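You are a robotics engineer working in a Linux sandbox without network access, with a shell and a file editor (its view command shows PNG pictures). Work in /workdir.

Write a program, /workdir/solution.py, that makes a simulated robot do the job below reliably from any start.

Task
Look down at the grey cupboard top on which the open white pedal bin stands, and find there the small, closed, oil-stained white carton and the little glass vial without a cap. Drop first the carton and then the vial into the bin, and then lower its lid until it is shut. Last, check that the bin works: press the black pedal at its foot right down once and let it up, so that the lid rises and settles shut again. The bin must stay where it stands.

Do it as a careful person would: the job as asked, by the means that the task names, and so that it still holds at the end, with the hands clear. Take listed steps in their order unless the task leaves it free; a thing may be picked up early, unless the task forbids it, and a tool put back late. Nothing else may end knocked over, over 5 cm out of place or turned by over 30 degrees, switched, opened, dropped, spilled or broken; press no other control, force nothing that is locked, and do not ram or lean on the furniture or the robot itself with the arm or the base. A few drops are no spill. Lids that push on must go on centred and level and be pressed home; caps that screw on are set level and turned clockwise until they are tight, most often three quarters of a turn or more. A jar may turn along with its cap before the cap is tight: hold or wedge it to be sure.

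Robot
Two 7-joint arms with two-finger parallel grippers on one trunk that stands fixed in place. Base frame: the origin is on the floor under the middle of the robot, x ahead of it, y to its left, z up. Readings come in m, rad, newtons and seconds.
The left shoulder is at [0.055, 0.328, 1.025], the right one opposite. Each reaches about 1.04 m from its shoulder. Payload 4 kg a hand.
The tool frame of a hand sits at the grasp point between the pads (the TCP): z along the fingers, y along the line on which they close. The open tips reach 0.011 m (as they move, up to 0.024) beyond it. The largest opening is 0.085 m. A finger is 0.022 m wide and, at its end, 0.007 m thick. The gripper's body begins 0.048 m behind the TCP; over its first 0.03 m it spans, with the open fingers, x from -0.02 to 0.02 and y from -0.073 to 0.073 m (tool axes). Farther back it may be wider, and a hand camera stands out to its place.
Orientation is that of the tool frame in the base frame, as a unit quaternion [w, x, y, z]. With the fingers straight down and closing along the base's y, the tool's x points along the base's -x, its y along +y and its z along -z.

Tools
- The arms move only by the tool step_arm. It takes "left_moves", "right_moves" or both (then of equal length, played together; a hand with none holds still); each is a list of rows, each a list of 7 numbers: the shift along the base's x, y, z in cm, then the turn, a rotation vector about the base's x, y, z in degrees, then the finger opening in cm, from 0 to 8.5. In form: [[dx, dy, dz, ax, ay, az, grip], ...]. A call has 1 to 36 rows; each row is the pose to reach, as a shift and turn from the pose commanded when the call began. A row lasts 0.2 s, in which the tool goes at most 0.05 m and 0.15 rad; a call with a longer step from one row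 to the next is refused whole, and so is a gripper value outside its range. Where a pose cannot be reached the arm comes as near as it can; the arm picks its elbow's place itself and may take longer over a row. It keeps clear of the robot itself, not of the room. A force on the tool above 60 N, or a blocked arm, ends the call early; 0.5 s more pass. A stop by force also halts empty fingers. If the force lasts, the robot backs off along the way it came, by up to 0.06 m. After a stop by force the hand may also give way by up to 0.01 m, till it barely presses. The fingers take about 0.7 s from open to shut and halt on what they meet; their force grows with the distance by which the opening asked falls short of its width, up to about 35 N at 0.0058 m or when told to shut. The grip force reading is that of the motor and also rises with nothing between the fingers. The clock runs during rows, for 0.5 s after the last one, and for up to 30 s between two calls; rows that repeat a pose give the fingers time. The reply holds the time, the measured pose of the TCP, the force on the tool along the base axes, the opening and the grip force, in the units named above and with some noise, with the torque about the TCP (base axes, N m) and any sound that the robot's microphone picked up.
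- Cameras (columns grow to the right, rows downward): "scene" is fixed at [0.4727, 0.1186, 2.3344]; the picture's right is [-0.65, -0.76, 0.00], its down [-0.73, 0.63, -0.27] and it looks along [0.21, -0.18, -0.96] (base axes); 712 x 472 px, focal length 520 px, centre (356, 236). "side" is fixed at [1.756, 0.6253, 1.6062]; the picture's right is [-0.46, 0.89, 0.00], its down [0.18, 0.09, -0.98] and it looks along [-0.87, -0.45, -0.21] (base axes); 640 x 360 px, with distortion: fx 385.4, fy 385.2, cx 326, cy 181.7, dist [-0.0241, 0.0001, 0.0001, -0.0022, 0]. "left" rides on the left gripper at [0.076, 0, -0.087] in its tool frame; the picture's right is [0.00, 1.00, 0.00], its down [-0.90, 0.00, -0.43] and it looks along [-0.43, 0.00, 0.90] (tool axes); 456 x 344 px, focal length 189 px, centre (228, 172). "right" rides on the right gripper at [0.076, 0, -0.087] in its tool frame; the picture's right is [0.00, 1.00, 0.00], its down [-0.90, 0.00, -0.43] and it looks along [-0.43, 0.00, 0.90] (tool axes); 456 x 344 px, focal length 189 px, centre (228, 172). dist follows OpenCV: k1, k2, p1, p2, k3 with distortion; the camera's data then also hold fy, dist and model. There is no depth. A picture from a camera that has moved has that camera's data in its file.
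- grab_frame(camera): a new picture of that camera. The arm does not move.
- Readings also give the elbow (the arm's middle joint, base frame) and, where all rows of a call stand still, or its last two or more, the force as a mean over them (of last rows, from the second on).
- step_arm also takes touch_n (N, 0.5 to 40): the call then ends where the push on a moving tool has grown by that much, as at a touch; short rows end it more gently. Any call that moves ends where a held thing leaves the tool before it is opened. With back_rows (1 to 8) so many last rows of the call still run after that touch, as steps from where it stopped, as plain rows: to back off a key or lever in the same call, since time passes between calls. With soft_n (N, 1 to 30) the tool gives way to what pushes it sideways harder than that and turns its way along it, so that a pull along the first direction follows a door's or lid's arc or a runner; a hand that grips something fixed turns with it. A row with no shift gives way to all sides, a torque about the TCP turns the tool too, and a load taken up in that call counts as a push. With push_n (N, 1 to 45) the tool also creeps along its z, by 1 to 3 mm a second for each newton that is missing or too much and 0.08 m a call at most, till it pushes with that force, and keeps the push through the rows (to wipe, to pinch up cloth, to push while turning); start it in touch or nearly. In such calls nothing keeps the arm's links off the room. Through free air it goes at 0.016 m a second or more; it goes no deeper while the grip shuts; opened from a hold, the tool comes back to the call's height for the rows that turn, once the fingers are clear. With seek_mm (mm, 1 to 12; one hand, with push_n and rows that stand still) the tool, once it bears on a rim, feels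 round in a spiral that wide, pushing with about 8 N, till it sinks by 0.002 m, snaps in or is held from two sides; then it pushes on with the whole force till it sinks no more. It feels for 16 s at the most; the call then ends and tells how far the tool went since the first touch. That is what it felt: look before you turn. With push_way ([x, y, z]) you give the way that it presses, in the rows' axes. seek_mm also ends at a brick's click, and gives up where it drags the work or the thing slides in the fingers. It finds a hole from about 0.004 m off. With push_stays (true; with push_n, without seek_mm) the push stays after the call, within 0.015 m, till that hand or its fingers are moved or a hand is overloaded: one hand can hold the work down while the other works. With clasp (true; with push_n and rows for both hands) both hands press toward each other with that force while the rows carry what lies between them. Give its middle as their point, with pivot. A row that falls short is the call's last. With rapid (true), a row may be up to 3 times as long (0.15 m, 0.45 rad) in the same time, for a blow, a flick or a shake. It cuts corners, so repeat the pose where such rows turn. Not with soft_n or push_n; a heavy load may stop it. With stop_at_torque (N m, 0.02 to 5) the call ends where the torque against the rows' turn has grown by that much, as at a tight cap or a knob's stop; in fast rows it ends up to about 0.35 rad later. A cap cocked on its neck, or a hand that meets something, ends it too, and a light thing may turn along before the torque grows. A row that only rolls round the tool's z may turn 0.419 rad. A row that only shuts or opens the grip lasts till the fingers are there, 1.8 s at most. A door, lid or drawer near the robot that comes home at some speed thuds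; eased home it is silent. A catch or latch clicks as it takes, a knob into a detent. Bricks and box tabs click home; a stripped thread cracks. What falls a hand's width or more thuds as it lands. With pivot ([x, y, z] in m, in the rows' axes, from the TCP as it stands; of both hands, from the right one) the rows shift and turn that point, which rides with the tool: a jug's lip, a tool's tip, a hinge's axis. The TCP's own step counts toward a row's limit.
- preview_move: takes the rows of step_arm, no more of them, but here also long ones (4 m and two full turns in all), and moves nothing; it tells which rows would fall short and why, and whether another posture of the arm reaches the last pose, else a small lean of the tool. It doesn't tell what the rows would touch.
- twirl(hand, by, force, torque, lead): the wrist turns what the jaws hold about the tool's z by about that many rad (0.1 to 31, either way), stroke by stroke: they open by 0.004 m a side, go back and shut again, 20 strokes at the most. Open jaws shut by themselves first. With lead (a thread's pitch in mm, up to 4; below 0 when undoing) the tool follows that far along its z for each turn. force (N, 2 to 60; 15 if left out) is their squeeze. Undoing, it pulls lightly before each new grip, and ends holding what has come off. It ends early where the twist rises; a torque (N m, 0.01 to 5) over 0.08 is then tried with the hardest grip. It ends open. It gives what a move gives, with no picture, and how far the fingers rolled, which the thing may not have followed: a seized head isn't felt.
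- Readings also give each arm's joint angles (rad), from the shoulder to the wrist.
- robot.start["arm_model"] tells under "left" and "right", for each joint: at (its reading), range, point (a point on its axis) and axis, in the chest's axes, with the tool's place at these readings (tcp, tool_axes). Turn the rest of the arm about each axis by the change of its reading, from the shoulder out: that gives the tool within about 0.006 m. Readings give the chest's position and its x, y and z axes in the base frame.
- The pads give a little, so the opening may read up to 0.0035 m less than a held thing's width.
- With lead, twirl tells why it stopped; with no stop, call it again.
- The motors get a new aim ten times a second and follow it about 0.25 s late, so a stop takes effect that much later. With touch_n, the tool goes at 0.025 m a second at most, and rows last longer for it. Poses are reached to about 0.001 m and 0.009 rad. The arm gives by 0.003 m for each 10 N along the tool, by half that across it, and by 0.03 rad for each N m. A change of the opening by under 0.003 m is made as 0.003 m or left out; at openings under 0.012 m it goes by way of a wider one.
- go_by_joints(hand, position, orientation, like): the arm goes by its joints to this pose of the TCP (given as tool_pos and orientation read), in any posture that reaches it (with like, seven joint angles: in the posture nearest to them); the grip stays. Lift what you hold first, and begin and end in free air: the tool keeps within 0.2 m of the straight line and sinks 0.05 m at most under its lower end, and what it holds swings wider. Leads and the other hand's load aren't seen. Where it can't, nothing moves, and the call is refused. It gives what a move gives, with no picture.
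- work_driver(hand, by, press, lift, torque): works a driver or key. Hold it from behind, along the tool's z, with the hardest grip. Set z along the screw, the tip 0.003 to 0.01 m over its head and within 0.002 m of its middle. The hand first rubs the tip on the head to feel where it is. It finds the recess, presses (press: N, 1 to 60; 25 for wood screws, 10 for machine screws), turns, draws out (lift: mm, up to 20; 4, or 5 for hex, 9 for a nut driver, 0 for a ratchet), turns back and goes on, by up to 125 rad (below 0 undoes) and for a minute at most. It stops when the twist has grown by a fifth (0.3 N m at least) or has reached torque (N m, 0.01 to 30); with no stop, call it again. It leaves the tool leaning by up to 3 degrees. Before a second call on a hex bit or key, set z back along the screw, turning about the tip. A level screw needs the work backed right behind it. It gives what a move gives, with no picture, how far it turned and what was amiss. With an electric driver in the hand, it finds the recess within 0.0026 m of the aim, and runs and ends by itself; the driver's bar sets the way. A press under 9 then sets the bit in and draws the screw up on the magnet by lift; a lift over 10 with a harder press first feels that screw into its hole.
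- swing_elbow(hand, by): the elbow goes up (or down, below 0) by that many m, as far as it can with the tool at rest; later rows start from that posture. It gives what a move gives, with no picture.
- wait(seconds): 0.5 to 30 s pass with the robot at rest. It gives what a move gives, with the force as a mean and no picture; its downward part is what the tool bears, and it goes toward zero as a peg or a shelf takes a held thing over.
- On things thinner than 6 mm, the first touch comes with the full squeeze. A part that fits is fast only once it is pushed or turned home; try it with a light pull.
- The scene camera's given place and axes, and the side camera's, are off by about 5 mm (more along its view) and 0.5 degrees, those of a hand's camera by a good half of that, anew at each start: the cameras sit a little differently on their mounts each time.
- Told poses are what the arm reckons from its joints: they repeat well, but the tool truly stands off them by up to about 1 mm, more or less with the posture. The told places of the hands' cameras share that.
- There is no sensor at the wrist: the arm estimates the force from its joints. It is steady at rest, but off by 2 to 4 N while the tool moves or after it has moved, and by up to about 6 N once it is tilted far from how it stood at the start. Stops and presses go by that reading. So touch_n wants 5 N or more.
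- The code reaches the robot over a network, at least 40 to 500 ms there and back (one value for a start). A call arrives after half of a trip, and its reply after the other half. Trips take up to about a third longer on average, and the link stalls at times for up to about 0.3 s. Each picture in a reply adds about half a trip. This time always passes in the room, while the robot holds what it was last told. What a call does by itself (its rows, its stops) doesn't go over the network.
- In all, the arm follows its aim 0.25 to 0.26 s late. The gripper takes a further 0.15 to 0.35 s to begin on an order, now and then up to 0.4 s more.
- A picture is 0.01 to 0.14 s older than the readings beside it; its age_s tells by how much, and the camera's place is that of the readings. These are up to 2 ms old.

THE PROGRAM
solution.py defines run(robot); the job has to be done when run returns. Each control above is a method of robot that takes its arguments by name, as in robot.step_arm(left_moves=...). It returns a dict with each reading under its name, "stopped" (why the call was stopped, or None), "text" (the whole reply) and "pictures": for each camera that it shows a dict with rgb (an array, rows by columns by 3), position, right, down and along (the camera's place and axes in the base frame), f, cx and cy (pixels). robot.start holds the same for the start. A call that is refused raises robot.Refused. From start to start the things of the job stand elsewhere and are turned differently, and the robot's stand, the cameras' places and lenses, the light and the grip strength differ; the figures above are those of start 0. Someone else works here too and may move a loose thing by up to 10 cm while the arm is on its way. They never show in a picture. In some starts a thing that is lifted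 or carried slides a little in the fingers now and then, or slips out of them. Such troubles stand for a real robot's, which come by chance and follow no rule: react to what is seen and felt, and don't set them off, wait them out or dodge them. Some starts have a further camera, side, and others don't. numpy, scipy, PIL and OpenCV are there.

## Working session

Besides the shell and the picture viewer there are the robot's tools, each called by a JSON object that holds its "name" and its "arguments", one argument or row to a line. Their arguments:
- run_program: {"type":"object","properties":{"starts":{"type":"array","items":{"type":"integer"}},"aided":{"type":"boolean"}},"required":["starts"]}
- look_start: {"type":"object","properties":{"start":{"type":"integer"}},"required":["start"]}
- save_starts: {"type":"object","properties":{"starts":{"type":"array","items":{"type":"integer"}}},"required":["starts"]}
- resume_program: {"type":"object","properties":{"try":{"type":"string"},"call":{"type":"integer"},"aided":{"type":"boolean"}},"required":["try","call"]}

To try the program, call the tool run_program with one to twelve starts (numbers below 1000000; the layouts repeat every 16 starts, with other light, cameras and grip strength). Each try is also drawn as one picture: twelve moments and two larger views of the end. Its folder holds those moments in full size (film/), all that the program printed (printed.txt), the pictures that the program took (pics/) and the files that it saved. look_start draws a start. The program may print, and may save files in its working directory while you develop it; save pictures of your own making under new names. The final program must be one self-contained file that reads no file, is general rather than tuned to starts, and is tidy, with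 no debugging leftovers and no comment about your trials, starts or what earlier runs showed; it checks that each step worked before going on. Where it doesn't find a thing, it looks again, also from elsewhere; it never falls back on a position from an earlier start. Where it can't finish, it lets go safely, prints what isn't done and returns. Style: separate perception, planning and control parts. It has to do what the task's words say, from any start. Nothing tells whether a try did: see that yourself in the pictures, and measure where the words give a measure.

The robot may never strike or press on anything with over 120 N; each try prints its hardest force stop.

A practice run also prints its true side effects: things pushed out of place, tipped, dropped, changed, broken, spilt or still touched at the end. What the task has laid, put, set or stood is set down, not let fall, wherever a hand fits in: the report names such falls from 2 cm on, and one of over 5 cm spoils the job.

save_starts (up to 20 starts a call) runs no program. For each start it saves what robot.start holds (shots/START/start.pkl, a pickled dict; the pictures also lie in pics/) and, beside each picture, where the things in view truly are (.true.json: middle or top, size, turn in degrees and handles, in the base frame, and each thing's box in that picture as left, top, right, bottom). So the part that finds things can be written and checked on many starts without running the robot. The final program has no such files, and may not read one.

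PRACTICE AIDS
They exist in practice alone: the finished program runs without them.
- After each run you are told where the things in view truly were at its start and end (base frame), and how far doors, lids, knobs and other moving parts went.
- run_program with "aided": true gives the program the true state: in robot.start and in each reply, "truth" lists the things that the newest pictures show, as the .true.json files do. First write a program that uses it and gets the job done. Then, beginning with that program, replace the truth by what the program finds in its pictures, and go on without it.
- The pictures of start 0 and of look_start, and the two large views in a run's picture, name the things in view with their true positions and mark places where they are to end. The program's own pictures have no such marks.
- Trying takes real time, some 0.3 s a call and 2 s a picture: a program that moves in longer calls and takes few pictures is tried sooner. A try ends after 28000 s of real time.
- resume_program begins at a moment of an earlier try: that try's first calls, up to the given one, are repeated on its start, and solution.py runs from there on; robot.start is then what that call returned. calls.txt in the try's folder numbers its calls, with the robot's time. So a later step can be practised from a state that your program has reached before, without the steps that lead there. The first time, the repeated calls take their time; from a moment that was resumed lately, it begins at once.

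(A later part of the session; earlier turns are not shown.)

View /workdir/v/sheet.png

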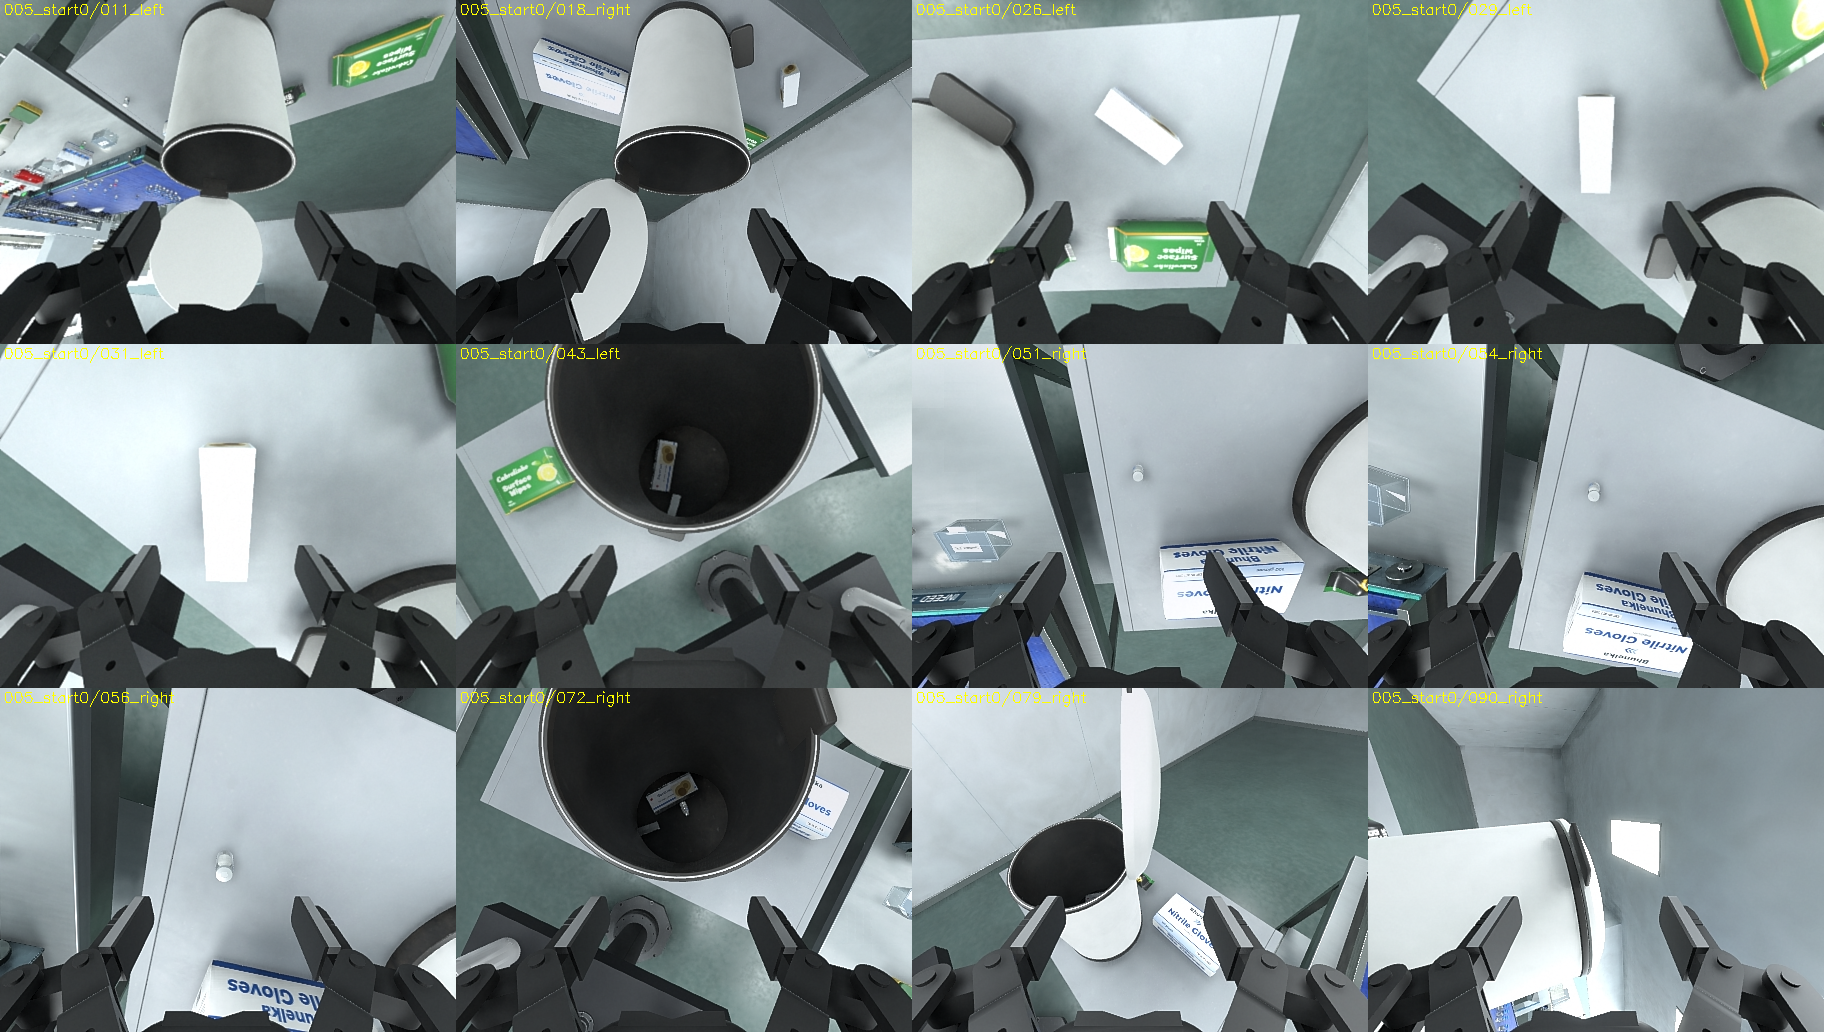

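{"name": "run_program", "arguments": {
  "starts": [1,2,3,4,5,6],
  "aided": true
}}

```text
start 1: the program ran to its end; ended at 240 s after 93 calls; force stops 0; side effects: none; picture: runs/006_start1/film.png
truly, at the start (base frame, m): oil-stained carton middle [0.606, -0.112, 0.88], turned 74.0 degrees; capless vial middle [0.619, -0.713, 0.877], turned -113.0 degrees; pedal bin lid middle [0.785, -0.465, 1.334], turned to 94.0 degrees (shut 0.0, open 94.0); pedal middle [0.574, -0.254, 0.899], turned to -0.0 degrees (shut 0.0, open 6.0); pedal bin middle [0.68, -0.36, 1.032], turned -135.0 degrees; carton lid middle [0.606, -0.112, 0.902], turned to -0.0 degrees (shut 0.0, open 165.0)
truly, at the end (base frame, m): oil-stained carton middle [0.722, -0.363, 0.904], turned 98.0 degrees; pedal bin lid middle [0.679, -0.359, 1.223], turned to -0.0 degrees (shut 0.0, open 94.0); pedal middle [0.574, -0.254, 0.899], turned to -0.0 degrees (shut 0.0, open 6.0)
truly, parts that move: pedal bin lid turns from 0 (shut) to 94 (open) degrees: 94 at the start, -0 to 94 on the way, -0 at the end; pedal turns from 0 (shut) to 6 (open) degrees: -0 at the start, -0 to 6.5 on the way, -0 at the end; carton lid turns from 0 (shut) to 165 (open) degrees: -0 at the start, -0 to 0.3 on the way, -0 at the end; sample box lid turns from 0 (shut) to 115 (open) degrees: -0 at the start, -0 to -0 on the way, -0 at the end
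-0.91] x [0.74 0.52 0.42] 64.9
right cost 0.88 route 4 q [ 0.07  0.83 -0.86  0.85  0.6   1.65 -0.97] off 0.01 z [ 0.  0. -1.] x [ 0.96 -0.28  0.  ] 76.0
None
{'name': 'oil-stained carton', 'centre': [0.606, -0.112, 0.88], 'size': [0.038, 0.118, 0.041], 'yaw': 74.0, 'tilt': 0, 'foot_top_z': [0.86, 0.901]}
None
width 0.0372 20.4
carry None 0.0372 0.01 [-0.007  0.007  0.   ] [ 0.58 -0.03 -0.82]
thud
right cost 0.07 route 1 q [-0.35  0.53 -0.97  0.56  0.62  1.9  -0.22] off 0.02 z [ 0.3  -0.02 -0.95] x [ 0.95 -0.05  0.3 ] 101.7
right cost 0.22 route 1 q [-0.77 -0.11 -0.12  1.13 -0.03  1.68  0.03] off 0.05 z [ 0.35 -0.24 -0.91] x [ 0.74 -0.52  0.42] 106.3
{'name': 'capless vial', 'centre': [0.619, -0.713, 0.877], 'size': [0.016, 0.016, 0.034], 'yaw': -113.0, 'tilt': 0, 'foot_top_z': [0.86, 0.894]}
right cost 0.17 route 1 q [-0.76  0.35 -0.21  1.58  0.12  0.73 -0.1 ] off 0.06 z [ 0.38 -0.26 -0.89] x [ 0.73 -0.5   0.46] 111.3
{'name': 'capless vial', 'centre': [0.619, -0.713, 0.877], 'size': [0.016, 0.016, 0.034], 'yaw': -113.0, 'tilt': 0, 'foot_top_z': [0.86, 0.894]}
right cost 0.98 route 1 q [-0.59  0.69  0.03  0.94 -0.02  1.3   0.01] off 0.01 z [ 0.17 -0.12 -0.98] x [ 0.81 -0.55  0.21] 120.9
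None
{'name': 'capless vial', 'centre': [0.619, -0.713, 0.877], 'size': [0.016, 0.016, 0.034], 'yaw': -113.0, 'tilt': 0, 'foot_top_z': [0.86, 0.894]}
None
width 0.0156 20.7
carry None 0.0156 0.04 [-0.007  0.007 -0.001] [ 0.57 -0.03 -0.82]
thud
right cost 0.07 route 1 q [-0.09  0.43 -0.11  0.57  0.06  1.84 -0.03] off 0.01 z [ 0.3  -0.02 -0.95] x [ 0.95 -0.05  0.3 ] 146.3
right cost 0.14 route 1 q [-0.45 -0.11  0.13  1.14  0.02  1.68 -0.01] off 0.01 z [ 0.35 -0.24 -0.91] x [ 0.74 -0.52  0.42] 150.5
right cost 3.15 route 2 q [-0.82  0.81  0.44  0.74 -1.9   1.9   1.43] off 0.02 z [ 0.71  0.71 -0.  ] x [ 0.05 -0.05  1.  ] 163.3
None [ 1.6 -1.6 -1.5] None 94.0
None [ 0.9  1.3 -2.2] None 47.0
None [ 1.5 -1.2  0.6] None 15.3
None [2.7 0.3 1.3] thud -0.0
None [ 2.  -0.3  0.5] None -0.0
None [2.7 1.  0.7] None -0.0
right cost 0.33 route 2 q [ 0.58 -0.23  0.8   1.16  0.32  1.72 -0.26] off 0.01 z [ 0.35 -0.24 -0.91] x [ 0.74 -0.52  0.42] 199.3
right cost 1.69 route 2 q [0.84 0.32 0.24 1.68 0.59 1.11 1.48] off 0.03 z [ 0.41 -0.41 -0.82] x [-0.58  0.58 -0.57] 209.0
None 0.0405 [-1.6 -0.2  8.9] click 6.5
None 0.0407 [-4.7 -0.7 18.6] None 6.5
None thud
None None
right cost 0.27 route 3 q [ 0.65 -0.24  0.82  1.16  0.35  1.73  2.86] off 0.01 z [ 0.35 -0.24 -0.91] x [-0.74  0.52 -0.42] 240.0

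start 2: the program ran to its end; ended at 258 s after 91 calls; force stops 0; side effects: none; picture: runs/006_start2/film.png
truly, at the start (base frame, m): oil-stained carton middle [0.585, 0.474, 0.88], turned 59.0 degrees; bin top [0.635, 0.08, 0.884], turned -135.0 degrees; capless vial middle [0.595, -0.211, 0.877], turned -83.0 degrees; pedal bin lid middle [0.74, -0.025, 1.334], turned to 94.0 degrees (shut 0.0, open 94.0); pedal middle [0.529, 0.186, 0.899], turned to -0.0 degrees (shut 0.0, open 6.0); carton lid middle [0.585, 0.474, 0.902], turned to -0.0 degrees (shut 0.0, open 165.0); pedal bin middle [0.635, 0.08, 1.032], turned -135.0 degrees
truly, at the end (base frame, m): oil-stained carton middle [0.684, 0.111, 0.903], turned 65.0 degrees; bin top [0.635, 0.08, 0.884], turned -135.0 degrees; pedal bin lid middle [0.634, 0.081, 1.223], turned to -0.0 degrees (shut 0.0, open 94.0); pedal middle [0.529, 0.186, 0.899], turned to -0.0 degrees (shut 0.0, open 6.0); spray bottle trigger middle [0.52, -0.828, 1.045], turned to -0.0 degrees (shut 0.0, open 20.0)
truly, parts that move: pedal bin lid turns from 0 (shut) to 94 (open) degrees: 94 at the start, -0 to 94 on the way, -0 at the end; pedal turns from 0 (shut) to 6 (open) degrees: -0 at the start, -0 to 6.5 on the way, -0 at the end; carton lid turns from 0 (shut) to 165 (open) degrees: -0 at the start, -0 to 0.3 on the way, 0.2 at the end; spray bottle trigger turns from 0 (shut) to 20 (open) degrees: -0 at the start, -0 to -0 on the way, -0 at the end; sample box lid turns from 0 (shut) to 115 (open) degrees: -0 at the start, -0 to -0 on the way, -0 at the end
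1 z [ 0.  0. -1.] x [ 0.86 -0.52  0.  ] 61.1
None
{'name': 'oil-stained carton', 'centre': [0.585, 0.474, 0.88], 'size': [0.038, 0.118, 0.041], 'yaw': 59.0, 'tilt': 0, 'foot_top_z': [0.86, 0.901]}
None
width 0.0369 37.0
carry None 0.0369 0.05 [-0.007  0.007 -0.001] [ 0.53 -0.23 -0.82]
thud
left cost 0.08 route 1 q [ 0.31  0.46 -0.29  0.53  0.18  1.86 -0.07] off 0.01 z [ 0.27 -0.12 -0.95] x [ 0.88 -0.38  0.3 ] 87.9
left cost 0.18 route 2 q [-0.34 -0.12  0.22  1.14  0.05  1.68 -0.03] off 0.01 z [ 0.35  0.24 -0.91] x [0.74 0.52 0.42] 94.4
{'name': 'capless vial', 'centre': [0.595, -0.211, 0.877], 'size': [0.016, 0.016, 0.034], 'yaw': -83.0, 'tilt': 0, 'foot_top_z': [0.86, 0.894]}
right cost 0.19 route 2 q [-2.49 -0.77 -1.96  1.   -0.73  1.7  -2.68] off 0.07 z [ 0.04  0.01 -1.  ] x [-0.98 -0.21 -0.05] 100.7
{'name': 'capless vial', 'centre': [0.595, -0.211, 0.877], 'size': [0.016, 0.016, 0.034], 'yaw': -83.0, 'tilt': 0, 'foot_top_z': [0.86, 0.894]}
right cost 0.21 route 2 q [-1.92 -0.19 -0.89  1.12 -0.32  1.72 -2.86] off 0.08 z [ 0.35 -0.24 -0.91] x [-0.74  0.52 -0.42] 116.7
left cost 1.35 route 3 q [ 0.77  0.68 -0.04  1.05  0.04  0.99 -0.03] off 0.01 z [ 0.29 -0.29 -0.91] x [ 0.65 -0.65  0.41] 127.0
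None
{'name': 'capless vial', 'centre': [0.595, -0.211, 0.877], 'size': [0.016, 0.016, 0.034], 'yaw': -83.0, 'tilt': 0, 'foot_top_z': [0.86, 0.894]}
None
width 0.0156 37.5
carry None 0.0156 0.05 [-0.007  0.007  0.   ] [ 0.53 -0.23 -0.82]
thud
left cost 0.07 route 1 q [ 0.44  0.45  0.08  0.54 -0.05  1.85  0.01] off 0.00 z [ 0.27 -0.12 -0.95] x [ 0.88 -0.38  0.3 ] 155.7
left cost 0.16 route 2 q [ 0.13 -0.15  0.56  1.15  0.15  1.69 -0.12] off 0.01 z [ 0.35  0.24 -0.91] x [0.74 0.52 0.42] 161.0
right cost 3.06 route 2 q [-0.9   0.31 -1.24  1.03 -0.35  1.05  0.6 ] off 0.01 z [ 0.62  0.66 -0.42] x [0.34 0.25 0.9 ] 178.3
None [-1.  -1.2  2.6] None 94.0
None [ 0.6 -0.6  1.1] None 47.8
None [ 0.3 -0.9  1.6] None 15.6
None [1.1 0.5 4.1] None -0.0
None [1.2 1.1 2.6] None -0.0
None [2.5 0.6 2.4] None -0.0
right cost 0.30 route 3 q [ 1.17 -0.44  0.84  1.16  0.71  1.89 -0.58] off 0.01 z [ 0.35 -0.24 -0.91] x [ 0.74 -0.52  0.42] 215.4
left cost 1.71 route 2 q [ 0.16  0.03  0.31  2.05 -0.7   0.8  -1.78] off 0.03 z [ 0.41 -0.41 -0.82] x [-0.58  0.58 -0.57] 226.3
None 0.0406 [-1.4 -1.4  7.3] click 6.5
None 0.0408 [-3.5 -0.4 17.7] None 6.5
None thud
None None
left cost 0.34 route 2 q [ 0.13 -0.15  0.56  1.15  0.15  1.69 -0.12] off 0.02 z [ 0.35  0.24 -0.91] x [0.74 0.52 0.42] 258.1

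start 3: the program ran to its end; ended at 224 s after 87 calls; force stops 0; side effects: none; picture: runs/006_start3/film.png
truly, at the start (base frame, m): oil-stained carton middle [0.609, 0.379, 0.88], turned 143.0 degrees; capless vial middle [0.664, -0.311, 0.877], turned -65.0 degrees; pedal bin lid middle [0.785, -0.181, 1.334], turned to 94.0 degrees (shut 0.0, open 94.0); pedal middle [0.574, 0.03, 0.899], turned to -0.0 degrees (shut 0.0, open 6.0); carton lid middle [0.609, 0.379, 0.902], turned to -0.0 degrees (shut 0.0, open 165.0); pedal bin middle [0.68, -0.076, 1.032], turned -135.0 degrees
truly, at the end (base frame, m): oil-stained carton middle [0.695, -0.123, 0.904], turned 29.0 degrees; bin top [0.68, -0.076, 0.884], turned -135.0 degrees; pedal bin lid middle [0.679, -0.075, 1.223], turned to -0.0 degrees (shut 0.0, open 94.0); pedal middle [0.574, 0.03, 0.899], turned to -0.0 degrees (shut 0.0, open 6.0)
truly, parts that move: pedal bin lid turns from 0 (shut) to 94 (open) degrees: 94 at the start, -0 to 94 on the way, -0 at the end; pedal turns from 0 (shut) to 6 (open) degrees: -0 at the start, -0 to 6.5 on the way, -0 at the end; carton lid turns from 0 (shut) to 165 (open) degrees: -0 at the start, -0 to 0.1 on the way, -0 at the end; sample box lid turns from 0 (shut) to 115 (open) degrees: -0 at the start, -0 to -0 on the way, -0 at the end; spray bottle trigger turns from 0 (shut) to 20 (open) degrees: -0 at the start, -0 to -0 on the way, -0 at the end
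 [0.86, 0.901]}
left cost 1.48 route 1 q [ 0.04  0.6   0.26  1.07 -0.15  1.48 -0.73] off 0.01 z [ 0.  0. -1.] x [0.6 0.8 0. ] 60.3
None
{'name': 'oil-stained carton', 'centre': [0.609, 0.379, 0.88], 'size': [0.038, 0.118, 0.041], 'yaw': 143.0, 'tilt': 0, 'foot_top_z': [0.86, 0.901]}
None
width 0.0368 21.4
carry None 0.0368 0.01 [-0.007  0.007  0.04 ] [ 0.64 -0.42 -0.64]
thud
left cost 0.61 route 1 q [ 0.56  0.51 -0.06  0.54  0.04  1.67 -0.02] off 0.00 z [ 0.35 -0.22 -0.91] x [ 0.76 -0.49  0.41] 86.0
left cost 0.18 route 2 q [ 0.18 -0.16  0.59  1.15  0.17  1.69 -0.13] off 0.00 z [ 0.35  0.24 -0.91] x [0.74 0.52 0.42] 91.2
{'name': 'capless vial', 'centre': [0.664, -0.311, 0.877], 'size': [0.016, 0.016, 0.034], 'yaw': -65.0, 'tilt': 0, 'foot_top_z': [0.86, 0.894]}
right cost 0.45 route 2 q [-0.84  0.39 -1.18  1.79  0.65  0.8  -0.57] off 0.06 z [ 0.46  0.01 -0.89] x [0.89 0.03 0.46] 101.6
{'name': 'capless vial', 'centre': [0.664, -0.311, 0.877], 'size': [0.016, 0.016, 0.034], 'yaw': -65.0, 'tilt': 0, 'foot_top_z': [0.86, 0.894]}
right cost 1.81 route 1 q [-0.47  0.68 -0.99  1.26  0.65  1.29 -0.44] off 0.05 z [ 0.21  0.01 -0.98] x [0.98 0.03 0.21] 111.2
None
{'name': 'capless vial', 'centre': [0.664, -0.311, 0.877], 'size': [0.016, 0.016, 0.034], 'yaw': -65.0, 'tilt': 0, 'foot_top_z': [0.86, 0.894]}
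None
width 0.0157 22.5
carry None 0.0157 0.03 [-0.008  0.007  0.04 ] [ 0.71  0.28 -0.64]
thud
right cost 0.60 route 1 q [-0.13  0.41 -1.05  0.88  0.52  1.61 -0.28] off 0.01 z [ 0.38  0.15 -0.91] x [0.84 0.34 0.41] 135.6
right cost 0.21 route 2 q [-0.77 -0.11 -0.12  1.13 -0.03  1.68  0.03] off 0.03 z [ 0.35 -0.24 -0.91] x [ 0.74 -0.52  0.42] 141.1
right cost 2.32 route 1 q [-0.45  0.32  0.06  0.97 -1.1   1.48  1.13] off 0.02 z [ 0.62  0.66 -0.42] x [0.34 0.25 0.9 ] 150.0
None [-0.6 -1.   4.5] None 94.0
None [ 0.  -0.1  1.9] None 47.5
None [ 0.6 -1.1  3.3] None 15.2
None [-1.6 -0.4  5.2] thud -0.0
None [-1.2  0.4  4.4] None -0.0
None [-0.2  0.1  3.7] None -0.0
right cost 0.31 route 3 q [ 1.12 -0.41  0.86  1.16  0.67  1.86 -0.54] off 0.05 z [ 0.35 -0.24 -0.91] x [ 0.74 -0.52  0.42] 183.6
right cost 1.74 route 3 q [1.13 0.87 0.34 0.72 0.35 1.65 1.48] off 0.03 z [ 0.41 -0.41 -0.82] x [-0.58  0.58 -0.57] 193.6
None 0.0381 [-2.  -2.7  9.7] click 6.1
None 0.0402 [-3.8 -3.7 15.6] None 6.5
None 0.0403 [-6.3 -5.2 24.2] None 6.5
None thud
None None
right cost 0.28 route 3 q [ 1.06 -0.39  0.87  1.16  0.63  1.84  2.63] off 0.01 z [ 0.35 -0.24 -0.91] x [-0.74  0.52 -0.42] 224.0

start 4: the program ran to its end; ended at 313 s after 106 calls; force stops 0; side effects: stained carton broken; picture: runs/006_start4/film.png
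truly, at the start (base frame, m): oil-stained carton middle [0.626, 0.443, 0.88], turned 84.0 degrees; bin top [0.68, -0.014, 0.884], turned -135.0 degrees; capless vial middle [0.643, -0.25, 0.877], turned 169.0 degrees; pedal bin lid middle [0.785, -0.119, 1.334], turned to 94.0 degrees (shut 0.0, open 94.0); pedal middle [0.574, 0.092, 0.899], turned to -0.0 degrees (shut 0.0, open 6.0); carton lid middle [0.626, 0.443, 0.902], turned to -0.0 degrees (shut 0.0, open 165.0)
truly, at the end (base frame, m): oil-stained carton middle [0.731, -0.023, 0.906], turned 82.0 degrees; bin top [0.68, -0.014, 0.884], turned -135.0 degrees; capless vial middle [0.765, -0.022, 0.934], turned -94.0 degrees; pedal bin lid middle [0.679, -0.013, 1.223], turned to -0.0 degrees (shut 0.0, open 94.0); pedal middle [0.574, 0.092, 0.899], turned to -0.0 degrees (shut 0.0, open 6.0); spray bottle trigger middle [0.42, -0.828, 1.045], turned to -0.0 degrees (shut 0.0, open 20.0)
truly, parts that move: pedal bin lid turns from 0 (shut) to 94 (open) degrees: 94 at the start, -0 to 94 on the way, -0 at the end; pedal turns from 0 (shut) to 6 (open) degrees: -0 at the start, -0 to 6.5 on the way, -0 at the end; carton lid turns from 0 (shut) to 165 (open) degrees: -0 at the start, -0 to 0.3 on the way, -0 at the end; spray bottle trigger turns from 0 (shut) to 20 (open) degrees: -0 at the start, -0 to -0 on the way, -0 at the end; sample box lid turns from 0 (shut) to 115 (open) degrees: -0 at the start, -0 to -0 on the way, -0 at the end
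tained carton', 'centre': [0.538, 0.342, 0.882], 'size': [0.038, 0.118, 0.041], 'yaw': 30.0, 'tilt': 180, 'foot_top_z': [0.862, 0.903]}
None
width 0.0304 26.9
carry None 0.0296 0.01 [-0.006  0.007  0.04 ] [ 0.67 -0.37 -0.64]
thud, thud
left cost 0.97 route 1 q [ 0.51  0.39  0.01  0.73 -0.    1.59 -0.  ] off 0.00 z [ 0.36 -0.2  -0.91] x [ 0.8  -0.44  0.41] 137.8
left cost 0.15 route 2 q [ 0.2  -0.16  0.6   1.15  0.17  1.69 -0.14] off 0.00 z [ 0.35  0.24 -0.91] x [0.74 0.52 0.42] 144.7
{'name': 'capless vial', 'centre': [0.643, -0.25, 0.877], 'size': [0.016, 0.016, 0.034], 'yaw': 169.0, 'tilt': 0, 'foot_top_z': [0.86, 0.894]}
left cost 0.45 route 3 q [ 1.04  0.79  0.23  0.83  0.1   1.13 -0.59] off 0.03 z [ 0.43 -0.15 -0.89] x [ 0.84 -0.3   0.46] 153.9
{'name': 'capless vial', 'centre': [0.643, -0.25, 0.877], 'size': [0.016, 0.016, 0.034], 'yaw': 169.0, 'tilt': 0, 'foot_top_z': [0.86, 0.894]}
left cost 0.22 route 3 q [ 0.48 -0.21  0.76  1.16  0.27  1.71 -0.22] off 0.01 z [ 0.35  0.24 -0.91] x [0.74 0.52 0.42] 171.5
right cost 1.83 route 2 q [-0.29  0.65 -0.94  1.28  0.68  1.32 -0.9 ] off 0.06 z [ 0.2  -0.05 -0.98] x [ 0.95 -0.25  0.21] 180.4
None
{'name': 'capless vial', 'centre': [0.643, -0.25, 0.877], 'size': [0.016, 0.016, 0.034], 'yaw': 169.0, 'tilt': 0, 'foot_top_z': [0.86, 0.894]}
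None
width 0.0157 27.0
carry None 0.0157 0.07 [-0.007  0.007  0.039] [ 0.9  -0.13 -0.42]
thud
right cost 0.72 route 1 q [ 0.01  0.52 -1.16  0.77  0.69  1.68 -0.32] off 0.04 z [ 0.37  0.19 -0.91] x [0.81 0.41 0.41] 209.6
right cost 0.25 route 2 q [-0.64 -0.11 -0.02  1.14 -0.01  1.68  0.01] off 0.02 z [ 0.35 -0.24 -0.91] x [ 0.74 -0.52  0.42] 216.8
right cost 1.98 route 2 q [-0.75  0.31 -0.62  1.04 -0.78  1.21  0.98] off 0.05 z [ 0.62  0.66 -0.42] x [0.34 0.25 0.9 ] 226.8
None [ 2.7  2.1 -2.9] None 94.0
None [ 3.8 -0.4 -1.8] None 47.1
None [ 6.8  1.  -3.1] None 15.0
None [ 5.9  2.1 -0.7] None -0.0
None [5.9 3.1 0.2] None -0.0
None [ 6.6  1.3 -2.8] None -0.0
right cost 0.41 route 3 q [ 0.75 -0.27  0.85  1.16  0.41  1.74 -0.33] off 0.06 z [ 0.35 -0.24 -0.91] x [ 0.74 -0.52  0.42] 266.6
left cost 1.73 route 2 q [ 0.71  0.15  0.63  1.94 -0.73  0.72 -1.99] off 0.04 z [ 0.41 -0.41 -0.82] x [-0.58  0.58 -0.57] 278.2
None 0.0389 [ 1.2 -1.8  7.6] click 6.1
None 0.0408 [-1.6 -0.6 15.1] None 6.5
None 0.0409 [-4.3  1.1 25.3] None 6.5
the arm fell short thud
None None
left cost 0.37 route 2 q [ 0.48 -0.21  0.76  1.16  0.27  1.71 -0.22] off 0.01 z [ 0.35  0.24 -0.91] x [0.74 0.52 0.42] 312.7

start 5: the program ran to its end; ended at 234 s after 91 calls; force stops 0; side effects: none; picture: runs/006_start5/film.png
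truly, at the start (base frame, m): oil-stained carton middle [0.557, 0.076, 0.88], turned 53.0 degrees; capless vial middle [0.636, -0.513, 0.877], turned -129.0 degrees; pedal bin lid middle [0.812, -0.253, 1.334], turned to 94.0 degrees (shut 0.0, open 94.0); pedal middle [0.52, -0.191, 0.899], turned to -0.0 degrees (shut 0.0, open 6.0); pedal bin middle [0.667, -0.222, 1.032], turned -102.0 degrees; carton lid middle [0.557, 0.076, 0.902], turned to -0.0 degrees (shut 0.0, open 165.0)
truly, at the end (base frame, m): pedal bin lid middle [0.666, -0.222, 1.223], turned to -0.0 degrees (shut 0.0, open 94.0); pedal middle [0.52, -0.191, 0.899], turned to -0.0 degrees (shut 0.0, open 6.0)
truly, parts that move: pedal bin lid turns from 0 (shut) to 94 (open) degrees: 94 at the start, -0 to 94 on the way, -0 at the end; pedal turns from 0 (shut) to 6 (open) degrees: -0 at the start, -0 to 6.5 on the way, -0 at the end; carton lid turns from 0 (shut) to 165 (open) degrees: -0 at the start, -0 to 7.8 on the way, -0 at the end; sample box lid turns from 0 (shut) to 115 (open) degrees: -0 at the start, -0 to -0 on the way, -0 at the end
 x [-0.74 -0.52 -0.42] 53.3
right cost 1.18 route 4 q [ 0.95  0.84  0.4   0.66 -0.09  1.63 -1.34] off 0.02 z [ 0.17 -0.13 -0.98] x [ 0.78 -0.59  0.21] 66.5
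None
{'name': 'oil-stained carton', 'centre': [0.557, 0.076, 0.88], 'size': [0.038, 0.118, 0.041], 'yaw': 53.0, 'tilt': 0, 'foot_top_z': [0.86, 0.901]}
None
width 0.0367 36.5
carry None 0.036 0.02 [-0.01   0.002 -0.001] [ 0.57  0.1  -0.81]
thud, thud
right cost 0.07 route 1 q [ 0.29  0.41  0.29  0.61 -0.15  1.83  0.06] off 0.01 z [ 0.29  0.05 -0.95] x [0.94 0.16 0.3 ] 92.7
right cost 0.14 route 1 q [ 0.2  -0.16  0.6   1.15  0.18  1.69 -0.14] off 0.01 z [ 0.35 -0.24 -0.91] x [ 0.74 -0.52  0.42] 96.8
{'name': 'capless vial', 'centre': [0.636, -0.513, 0.877], 'size': [0.016, 0.016, 0.034], 'yaw': -129.0, 'tilt': 0, 'foot_top_z': [0.86, 0.894]}
right cost 0.20 route 2 q [ 0.07  0.18  0.46  1.83 -0.16  0.68  0.15] off 0.01 z [ 0.44 -0.14 -0.89] x [ 0.85 -0.27  0.46] 102.8
{'name': 'capless vial', 'centre': [0.636, -0.513, 0.877], 'size': [0.016, 0.016, 0.034], 'yaw': -129.0, 'tilt': 0, 'foot_top_z': [0.86, 0.894]}
right cost 0.54 route 1 q [-0.03  0.52  0.48  1.29 -0.28  1.18  0.2 ] off 0.00 z [ 0.2  -0.06 -0.98] x [ 0.93 -0.3   0.21] 113.7
None
{'name': 'capless vial', 'centre': [0.636, -0.513, 0.877], 'size': [0.016, 0.016, 0.034], 'yaw': -129.0, 'tilt': 0, 'foot_top_z': [0.86, 0.894]}
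None
width 0.0155 36.6
carry None 0.0155 0.01 [-0.01   0.002  0.   ] [ 0.56  0.1  -0.82]
thud
right cost 0.08 route 1 q [ 0.3   0.41  0.3   0.61 -0.16  1.83  0.07] off 0.01 z [ 0.29  0.05 -0.95] x [0.94 0.16 0.3 ] 138.1
right cost 0.14 route 1 q [ 0.22 -0.16  0.61  1.15  0.18  1.69 -0.14] off 0.01 z [ 0.35 -0.24 -0.91] x [ 0.74 -0.52  0.42] 142.6
left cost 3.48 route 3 q [-0.17  1.08 -1.06  0.92 -1.18  0.68 -1.38] off 0.01 z [ 0.34 -0.9   0.26] x [-0.14 -0.32 -0.94] 155.3
None [ 0.5 -1.2 -3. ] None 94.0
None [-0.9 -0.6 -3.4] None 46.9
None [ 0.6 -0.9 -2.7] None 15.4
None [ 1.1 -0.8 -2.3] thud -0.0
None [ 0.4 -1.1 -2.5] None -0.0
None [ 0.2 -0.2 -2.6] None -0.0
left cost 0.55 route 4 q [-1.51 -0.13 -0.67  1.12 -0.17  1.69  0.16] off 0.06 z [ 0.35  0.24 -0.91] x [0.74 0.52 0.42] 193.2
right cost 1.74 route 2 q [0.79 0.02 0.05 2.05 0.7  0.81 1.77] off 0.02 z [ 0.56 -0.12 -0.82] x [-0.8   0.17 -0.57] 203.4
None 0.0412 [ 2.1 -3.7 10.9] click 6.5
None 0.0413 [-1.5 -4.9 23.4] None 6.5
None thud
None None
right cost 0.29 route 3 q [ 0.58 -0.23  0.8   1.16  0.32  1.72  2.88] off 0.02 z [ 0.35 -0.24 -0.91] x [-0.74  0.52 -0.42] 233.9

start 6: the program ran to its end; ended at 249 s after 95 calls; force stops 0; side effects: none; picture: runs/006_start6/film.png
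truly, at the start (base frame, m): oil-stained carton middle [0.615, 0.203, 0.88], turned -148.0 degrees; bin top [0.68, -0.096, 0.884], turned -135.0 degrees; capless vial middle [0.595, -0.368, 0.877], turned 170.0 degrees; pedal bin lid middle [0.785, -0.201, 1.334], turned to 94.0 degrees (shut 0.0, open 94.0); pedal middle [0.574, 0.01, 0.899], turned to -0.0 degrees (shut 0.0, open 6.0); carton lid middle [0.615, 0.203, 0.902], turned to -0.0 degrees (shut 0.0, open 165.0); pedal bin middle [0.68, -0.096, 1.032], turned -135.0 degrees
truly, at the end (base frame, m): oil-stained carton middle [0.7, -0.144, 0.904], turned -146.0 degrees; bin top [0.68, -0.096, 0.884], turned -135.0 degrees; pedal bin lid middle [0.679, -0.095, 1.223], turned to -0.0 degrees (shut 0.0, open 94.0); pedal middle [0.574, 0.01, 0.899], turned to -0.0 degrees (shut 0.0, open 6.0); spray bottle trigger middle [0.42, -0.878, 1.045], turned to -0.0 degrees (shut 0.0, open 20.0)
truly, parts that move: pedal bin lid turns from 0 (shut) to 94 (open) degrees: 94 at the start, -0 to 94 on the way, -0 at the end; pedal turns from 0 (shut) to 6 (open) degrees: -0 at the start, -0 to 6.5 on the way, -0 at the end; carton lid turns from 0 (shut) to 165 (open) degrees: -0 at the start, -0 to 0.1 on the way, -0 at the end; spray bottle trigger turns from 0 (shut) to 20 (open) degrees: -0 at the start, -0 to -0 on the way, -0 at the end; sample box lid turns from 0 (shut) to 115 (open) degrees: -0 at the start, -0 to -0 on the way, -0 at the end
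, 0.041], 'yaw': -148.0, 'tilt': 0, 'foot_top_z': [0.86, 0.901]}
left cost 1.29 route 1 q [-2.58 -0.78 -2.2   0.96 -0.6   1.64 -1.97] off 0.07 z [ 0.  0. -1.] x [-0.53  0.85  0.  ] 52.9
None
{'name': 'oil-stained carton', 'centre': [0.615, 0.203, 0.88], 'size': [0.038, 0.118, 0.041], 'yaw': -148.0, 'tilt': 0, 'foot_top_z': [0.86, 0.901]}
None
width 0.0372 36.7
carry None 0.0367 0.11 [-0.007  0.007  0.04 ] [ 0.64 -0.43 -0.64]
thud
left cost 1.16 route 4 q [ 0.39  0.65 -0.97  0.43  0.75  1.77 -0.19] off 0.04 z [ 0.34 -0.23 -0.91] x [ 0.75 -0.51  0.41] 87.8
left cost 0.28 route 2 q [-0.51 -0.11  0.09  1.14  0.01  1.68 -0.  ] off 0.02 z [ 0.35  0.24 -0.91] x [0.74 0.52 0.42] 94.8
{'name': 'capless vial', 'centre': [0.595, -0.368, 0.877], 'size': [0.016, 0.016, 0.034], 'yaw': 170.0, 'tilt': 0, 'foot_top_z': [0.86, 0.894]}
right cost 0.26 route 2 q [-2.78 -0.71 -2.06  1.05 -0.63  1.64 -2.7 ] off 0.09 z [ 0.05 -0.   -1.  ] x [-1.    0.07 -0.05] 101.4
{'name': 'capless vial', 'centre': [0.595, -0.368, 0.877], 'size': [0.016, 0.016, 0.034], 'yaw': 170.0, 'tilt': 0, 'foot_top_z': [0.86, 0.894]}
right cost 1.21 route 1 q [-2.74 -0.77 -1.98  1.12 -0.69  1.63 -2.64] off 0.07 z [ 0.  0. -1.] x [-1.    0.07  0.  ] 111.9
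None
{'name': 'capless vial', 'centre': [0.595, -0.368, 0.877], 'size': [0.016, 0.016, 0.034], 'yaw': 170.0, 'tilt': 0, 'foot_top_z': [0.86, 0.894]}
None
width 0.0156 39.1
carry None 0.0156 0.13 [-0.007  0.008  0.039] [ 0.72  0.27 -0.64]
thud
right cost 1.04 route 4 q [-0.22  0.42 -1.16  0.9   0.57  1.62 -0.31] off 0.01 z [ 0.39  0.14 -0.91] x [0.85 0.32 0.41] 146.2
right cost 0.22 route 2 q [-0.77 -0.11 -0.12  1.13 -0.03  1.68  0.03] off 0.04 z [ 0.35 -0.24 -0.91] x [ 0.74 -0.52  0.42] 152.4
right cost 2.24 route 3 q [ 2.01 -0.79  1.26  0.95  0.35  1.24  0.49] off 0.01 z [ 0.62  0.66 -0.42] x [0.34 0.25 0.9 ] 167.6
None [1.1 2.6 1.2] None 94.0
None [1.8 4.6 1.3] None 47.1
None [0.7 6.5 1.1] None 15.4
None [0.9 7.  0.8] thud -0.0
None [0.1 6.9 2.3] None -0.0
None [1.8 6.5 0.9] None -0.0
right cost 0.44 route 4 q [ 0.48 -0.21  0.75  1.16  0.28  1.71 -0.22] off 0.02 z [ 0.35 -0.24 -0.91] x [ 0.74 -0.52  0.42] 207.2
right cost 1.69 route 3 q [1.13 0.82 0.34 0.84 0.36 1.58 1.46] off 0.03 z [ 0.41 -0.41 -0.82] x [-0.58  0.58 -0.57] 219.3
None 0.0385 [-2.2 -0.1  9.1] click 6.1
None 0.0401 [-2.2 -0.1 16.8] None 6.5
None thud
None None
right cost 0.28 route 3 q [ 1.05 -0.38  0.87  1.16  0.61  1.83  2.65] off 0.01 z [ 0.35 -0.24 -0.91] x [-0.74  0.52 -0.42] 249.3
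```

```bash
cd /workdir && ls && cat parts/0_head.py
```

```text
__pycache__
geo.pkl
geo.py
lib.py
lidchk.py
log.pkl
m1.txt
m2.txt
mock0.py
mont.py
mont2.py
parts
pics
runs
sheet.py
shim.py
shots
solution.py
start0
tr.py
v
z.py
"""Drop a carton and a vial into a pedal bin, lower its lid and try its pedal.

Parts: geometry, perception (pictures to places), planning (places to paths),
control (paths to robot calls) and the job itself. Metres and radians throughout.
"""
from dataclasses import dataclass, field, replace
from itertools import product

import cv2
import numpy as np
from scipy import ndimage
from scipy.optimize import least_squares
from scipy.spatial.transform import Rotation

HANDS = ("left", "right")
UP = np.array([0.0, 0.0, 1.0])
DEG = np.pi / 180

# Sizes of the things of the job.
CUPBOARD_HEIGHT = 0.86          # first guess, measured again together with the bin
BIN_RADIUS = 0.125
BIN_INNER_RADIUS = 0.11
BIN_HEIGHT = 0.345
HINGE_HEIGHT = 0.349
LID_OPEN = 94 * DEG
LID_DOME = 0.03
TAB_LENGTH, TAB_WIDTH = 0.024, 0.08
PEDAL_NEAR, PEDAL_FAR, PEDAL_WIDTH = 0.128, 0.176, 0.09
PEDAL_HEIGHT, PEDAL_TRAVEL = 0.044, 0.028
CARTON_SIZE = (0.118, 0.038, 0.041)
VIAL_SIZE = (0.016, 0.016, 0.034)


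class Trouble(Exception):
    """A step could not be done."""


# ---------------------------------------------------------------- geometry

def unit(v):
    v = np.asarray(v, float)
    return v / np.linalg.norm(v, axis=-1, keepdims=True)


def level(azimuth):
    """Horizontal unit vector(s) at this azimuth."""
    return np.stack([np.cos(azimuth), np.sin(azimuth), np.zeros_like(azimuth, float)], -1)


def azimuth_of(v):
    return np.arctan2(v[..., 1], v[..., 0])


def wrapped(angle, period=2 * np.pi):
    return (angle + period / 2) % period - period / 2


def turned(rotvec):
    return Rotation.from_rotvec(rotvec).as_matrix()


def turn_between(a, b):
    """Rotation vector(s), in base axes, from orientation a to b."""
    return Rotation.from_matrix(b @ np.swapaxes(a, -1, -2)).as_rotvec()


def tool_frame(pointing, closing):
    """Tool orientation with its z along pointing and its y as near to closing as can be."""
    z = unit(pointing)
    x = unit(np.cross(closing, z))
    return np.column_stack([x, np.cross(z, x), z])


def leaning(azimuth, tilt, flip):
    """Tool tilted from straight down toward an azimuth, closing level; flip is 1 or -1."""
    pointing = np.sin(tilt) * level(azimuth) - np.cos(tilt) * UP
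    return tool_frame(pointing, flip * level(azimuth + np.pi / 2))


@dataclass(frozen=True)
class Bin:
    foot: np.ndarray        # middle of its underside, on the cupboard top
    heading: float          # azimuth from there toward the pedal
    lid: float = LID_OPEN

    @property
    def front(self):
        return level(self.heading)

    @property
    def across(self):
        return level(self.heading + np.pi / 2)

    @property
    def mouth(self):
        return self.foot + BIN_HEIGHT * UP

    @property
    def pedal(self):
        return self.foot + (PEDAL_NEAR + PEDAL_FAR) / 2 * self.front + PEDAL_HEIGHT * UP

    def lid_frame(self, angle=None):
        """Middle of the lid's underside, the way from there to its tab, and its normal."""
        angle = self.lid if angle is None else angle
        outward = np.cos(angle) * self.front + np.sin(angle) * UP
        normal = np.cos(angle) * UP - np.sin(angle) * self.front
        hinge = self.foot - BIN_RADIUS * self.front + HINGE_HEIGHT * UP
        return hinge + BIN_RADIUS * outward, outward, normal

    def wall_distance(self, points):
        d = points - self.mouth
        radial = np.hypot(d[..., 0], d[..., 1])
        beside = np.maximum(radial - BIN_RADIUS, BIN_INNER_RADIUS - radial)
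        return np.hypot(np.maximum(beside, 0), np.maximum(d[..., 2], 0))

    def lid_distance(self, points):
        middle, outward, normal = self.lid_frame()
        d = points - middle
        along, side, above = d @ outward, d @ self.across, d @ normal
        radial = np.hypot(along, side)
        thickness = LID_DOME * (1 - 0.5 * np.minimum(radial / BIN_RADIUS, 1) ** 2)
        disc = np.hypot(np.maximum(radial - BIN_RADIUS, 0),
                        np.maximum(np.maximum(above - thickness, -above), 0))
        tab = np.hypot(np.maximum(np.abs(along - BIN_RADIUS) - TAB_LENGTH, 0),
                       np.hypot(np.maximum(np.abs(side) - TAB_WIDTH / 2, 0), above))
        return np.minimum(disc, tab)

    def pedal_distance(self, points):
        d = points - self.pedal
        outside = np.stack([np.abs(d @ self.front) - (PEDAL_FAR - PEDAL_NEAR) / 2,
                            np.abs(d @ self.across) - PEDAL_WIDTH / 2, d[..., 2]], -1)
        return np.linalg.norm(np.maximum(outside, 0), axis=-1)

    def hides(self, eye, points):
        """Whether the bin or its lid stands between the eye and each of the points."""
        ray = points - eye
        flat, offset = ray[..., :2], self.foot[:2] - eye[:2]
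        square = np.maximum((flat ** 2).sum(-1), 1e-12)
        nearest = flat @ offset / square
        half = np.sqrt(np.maximum(nearest ** 2 - (offset @ offset - (BIN_RADIUS + 0.005) ** 2) / square, 0))
        leaves = np.minimum(nearest + half, 1)
        body = (half > 0) & (nearest - half < 1) & (leaves > 0) \
            & (eye[2] + leaves * ray[..., 2] < self.mouth[2] + 0.005)
        middle, _, normal = self.lid_frame()
        share = np.clip((middle - eye) @ normal / (ray @ normal + 1e-9), 0, 1)
        return body | (self.lid_distance(eye + share[..., None] * ray) < 0.015)


@dataclass(frozen=True)
class Thing:
    name: str
    foot: np.ndarray        # middle of where it rests
    yaw: float              # azimuth of its length
    size: tuple             # length, width and height as it rests

    @property
    def middle(self):
        return self.foot + self.size[2] / 2 * UP

    @property
    def round(self):
        return self.size[0] == self.size[1]

    def distance(self, points):
        """Horizontal distance of points from its footprint."""
        d = points - self.foot
        along = np.abs(d @ level(self.yaw)) - self.size[0] / 2
        side = np.abs(d @ level(self.yaw + np.pi / 2)) - self.size[1] / 2
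        return np.hypot(np.maximum(along, 0), np.maximum(side, 0))
```

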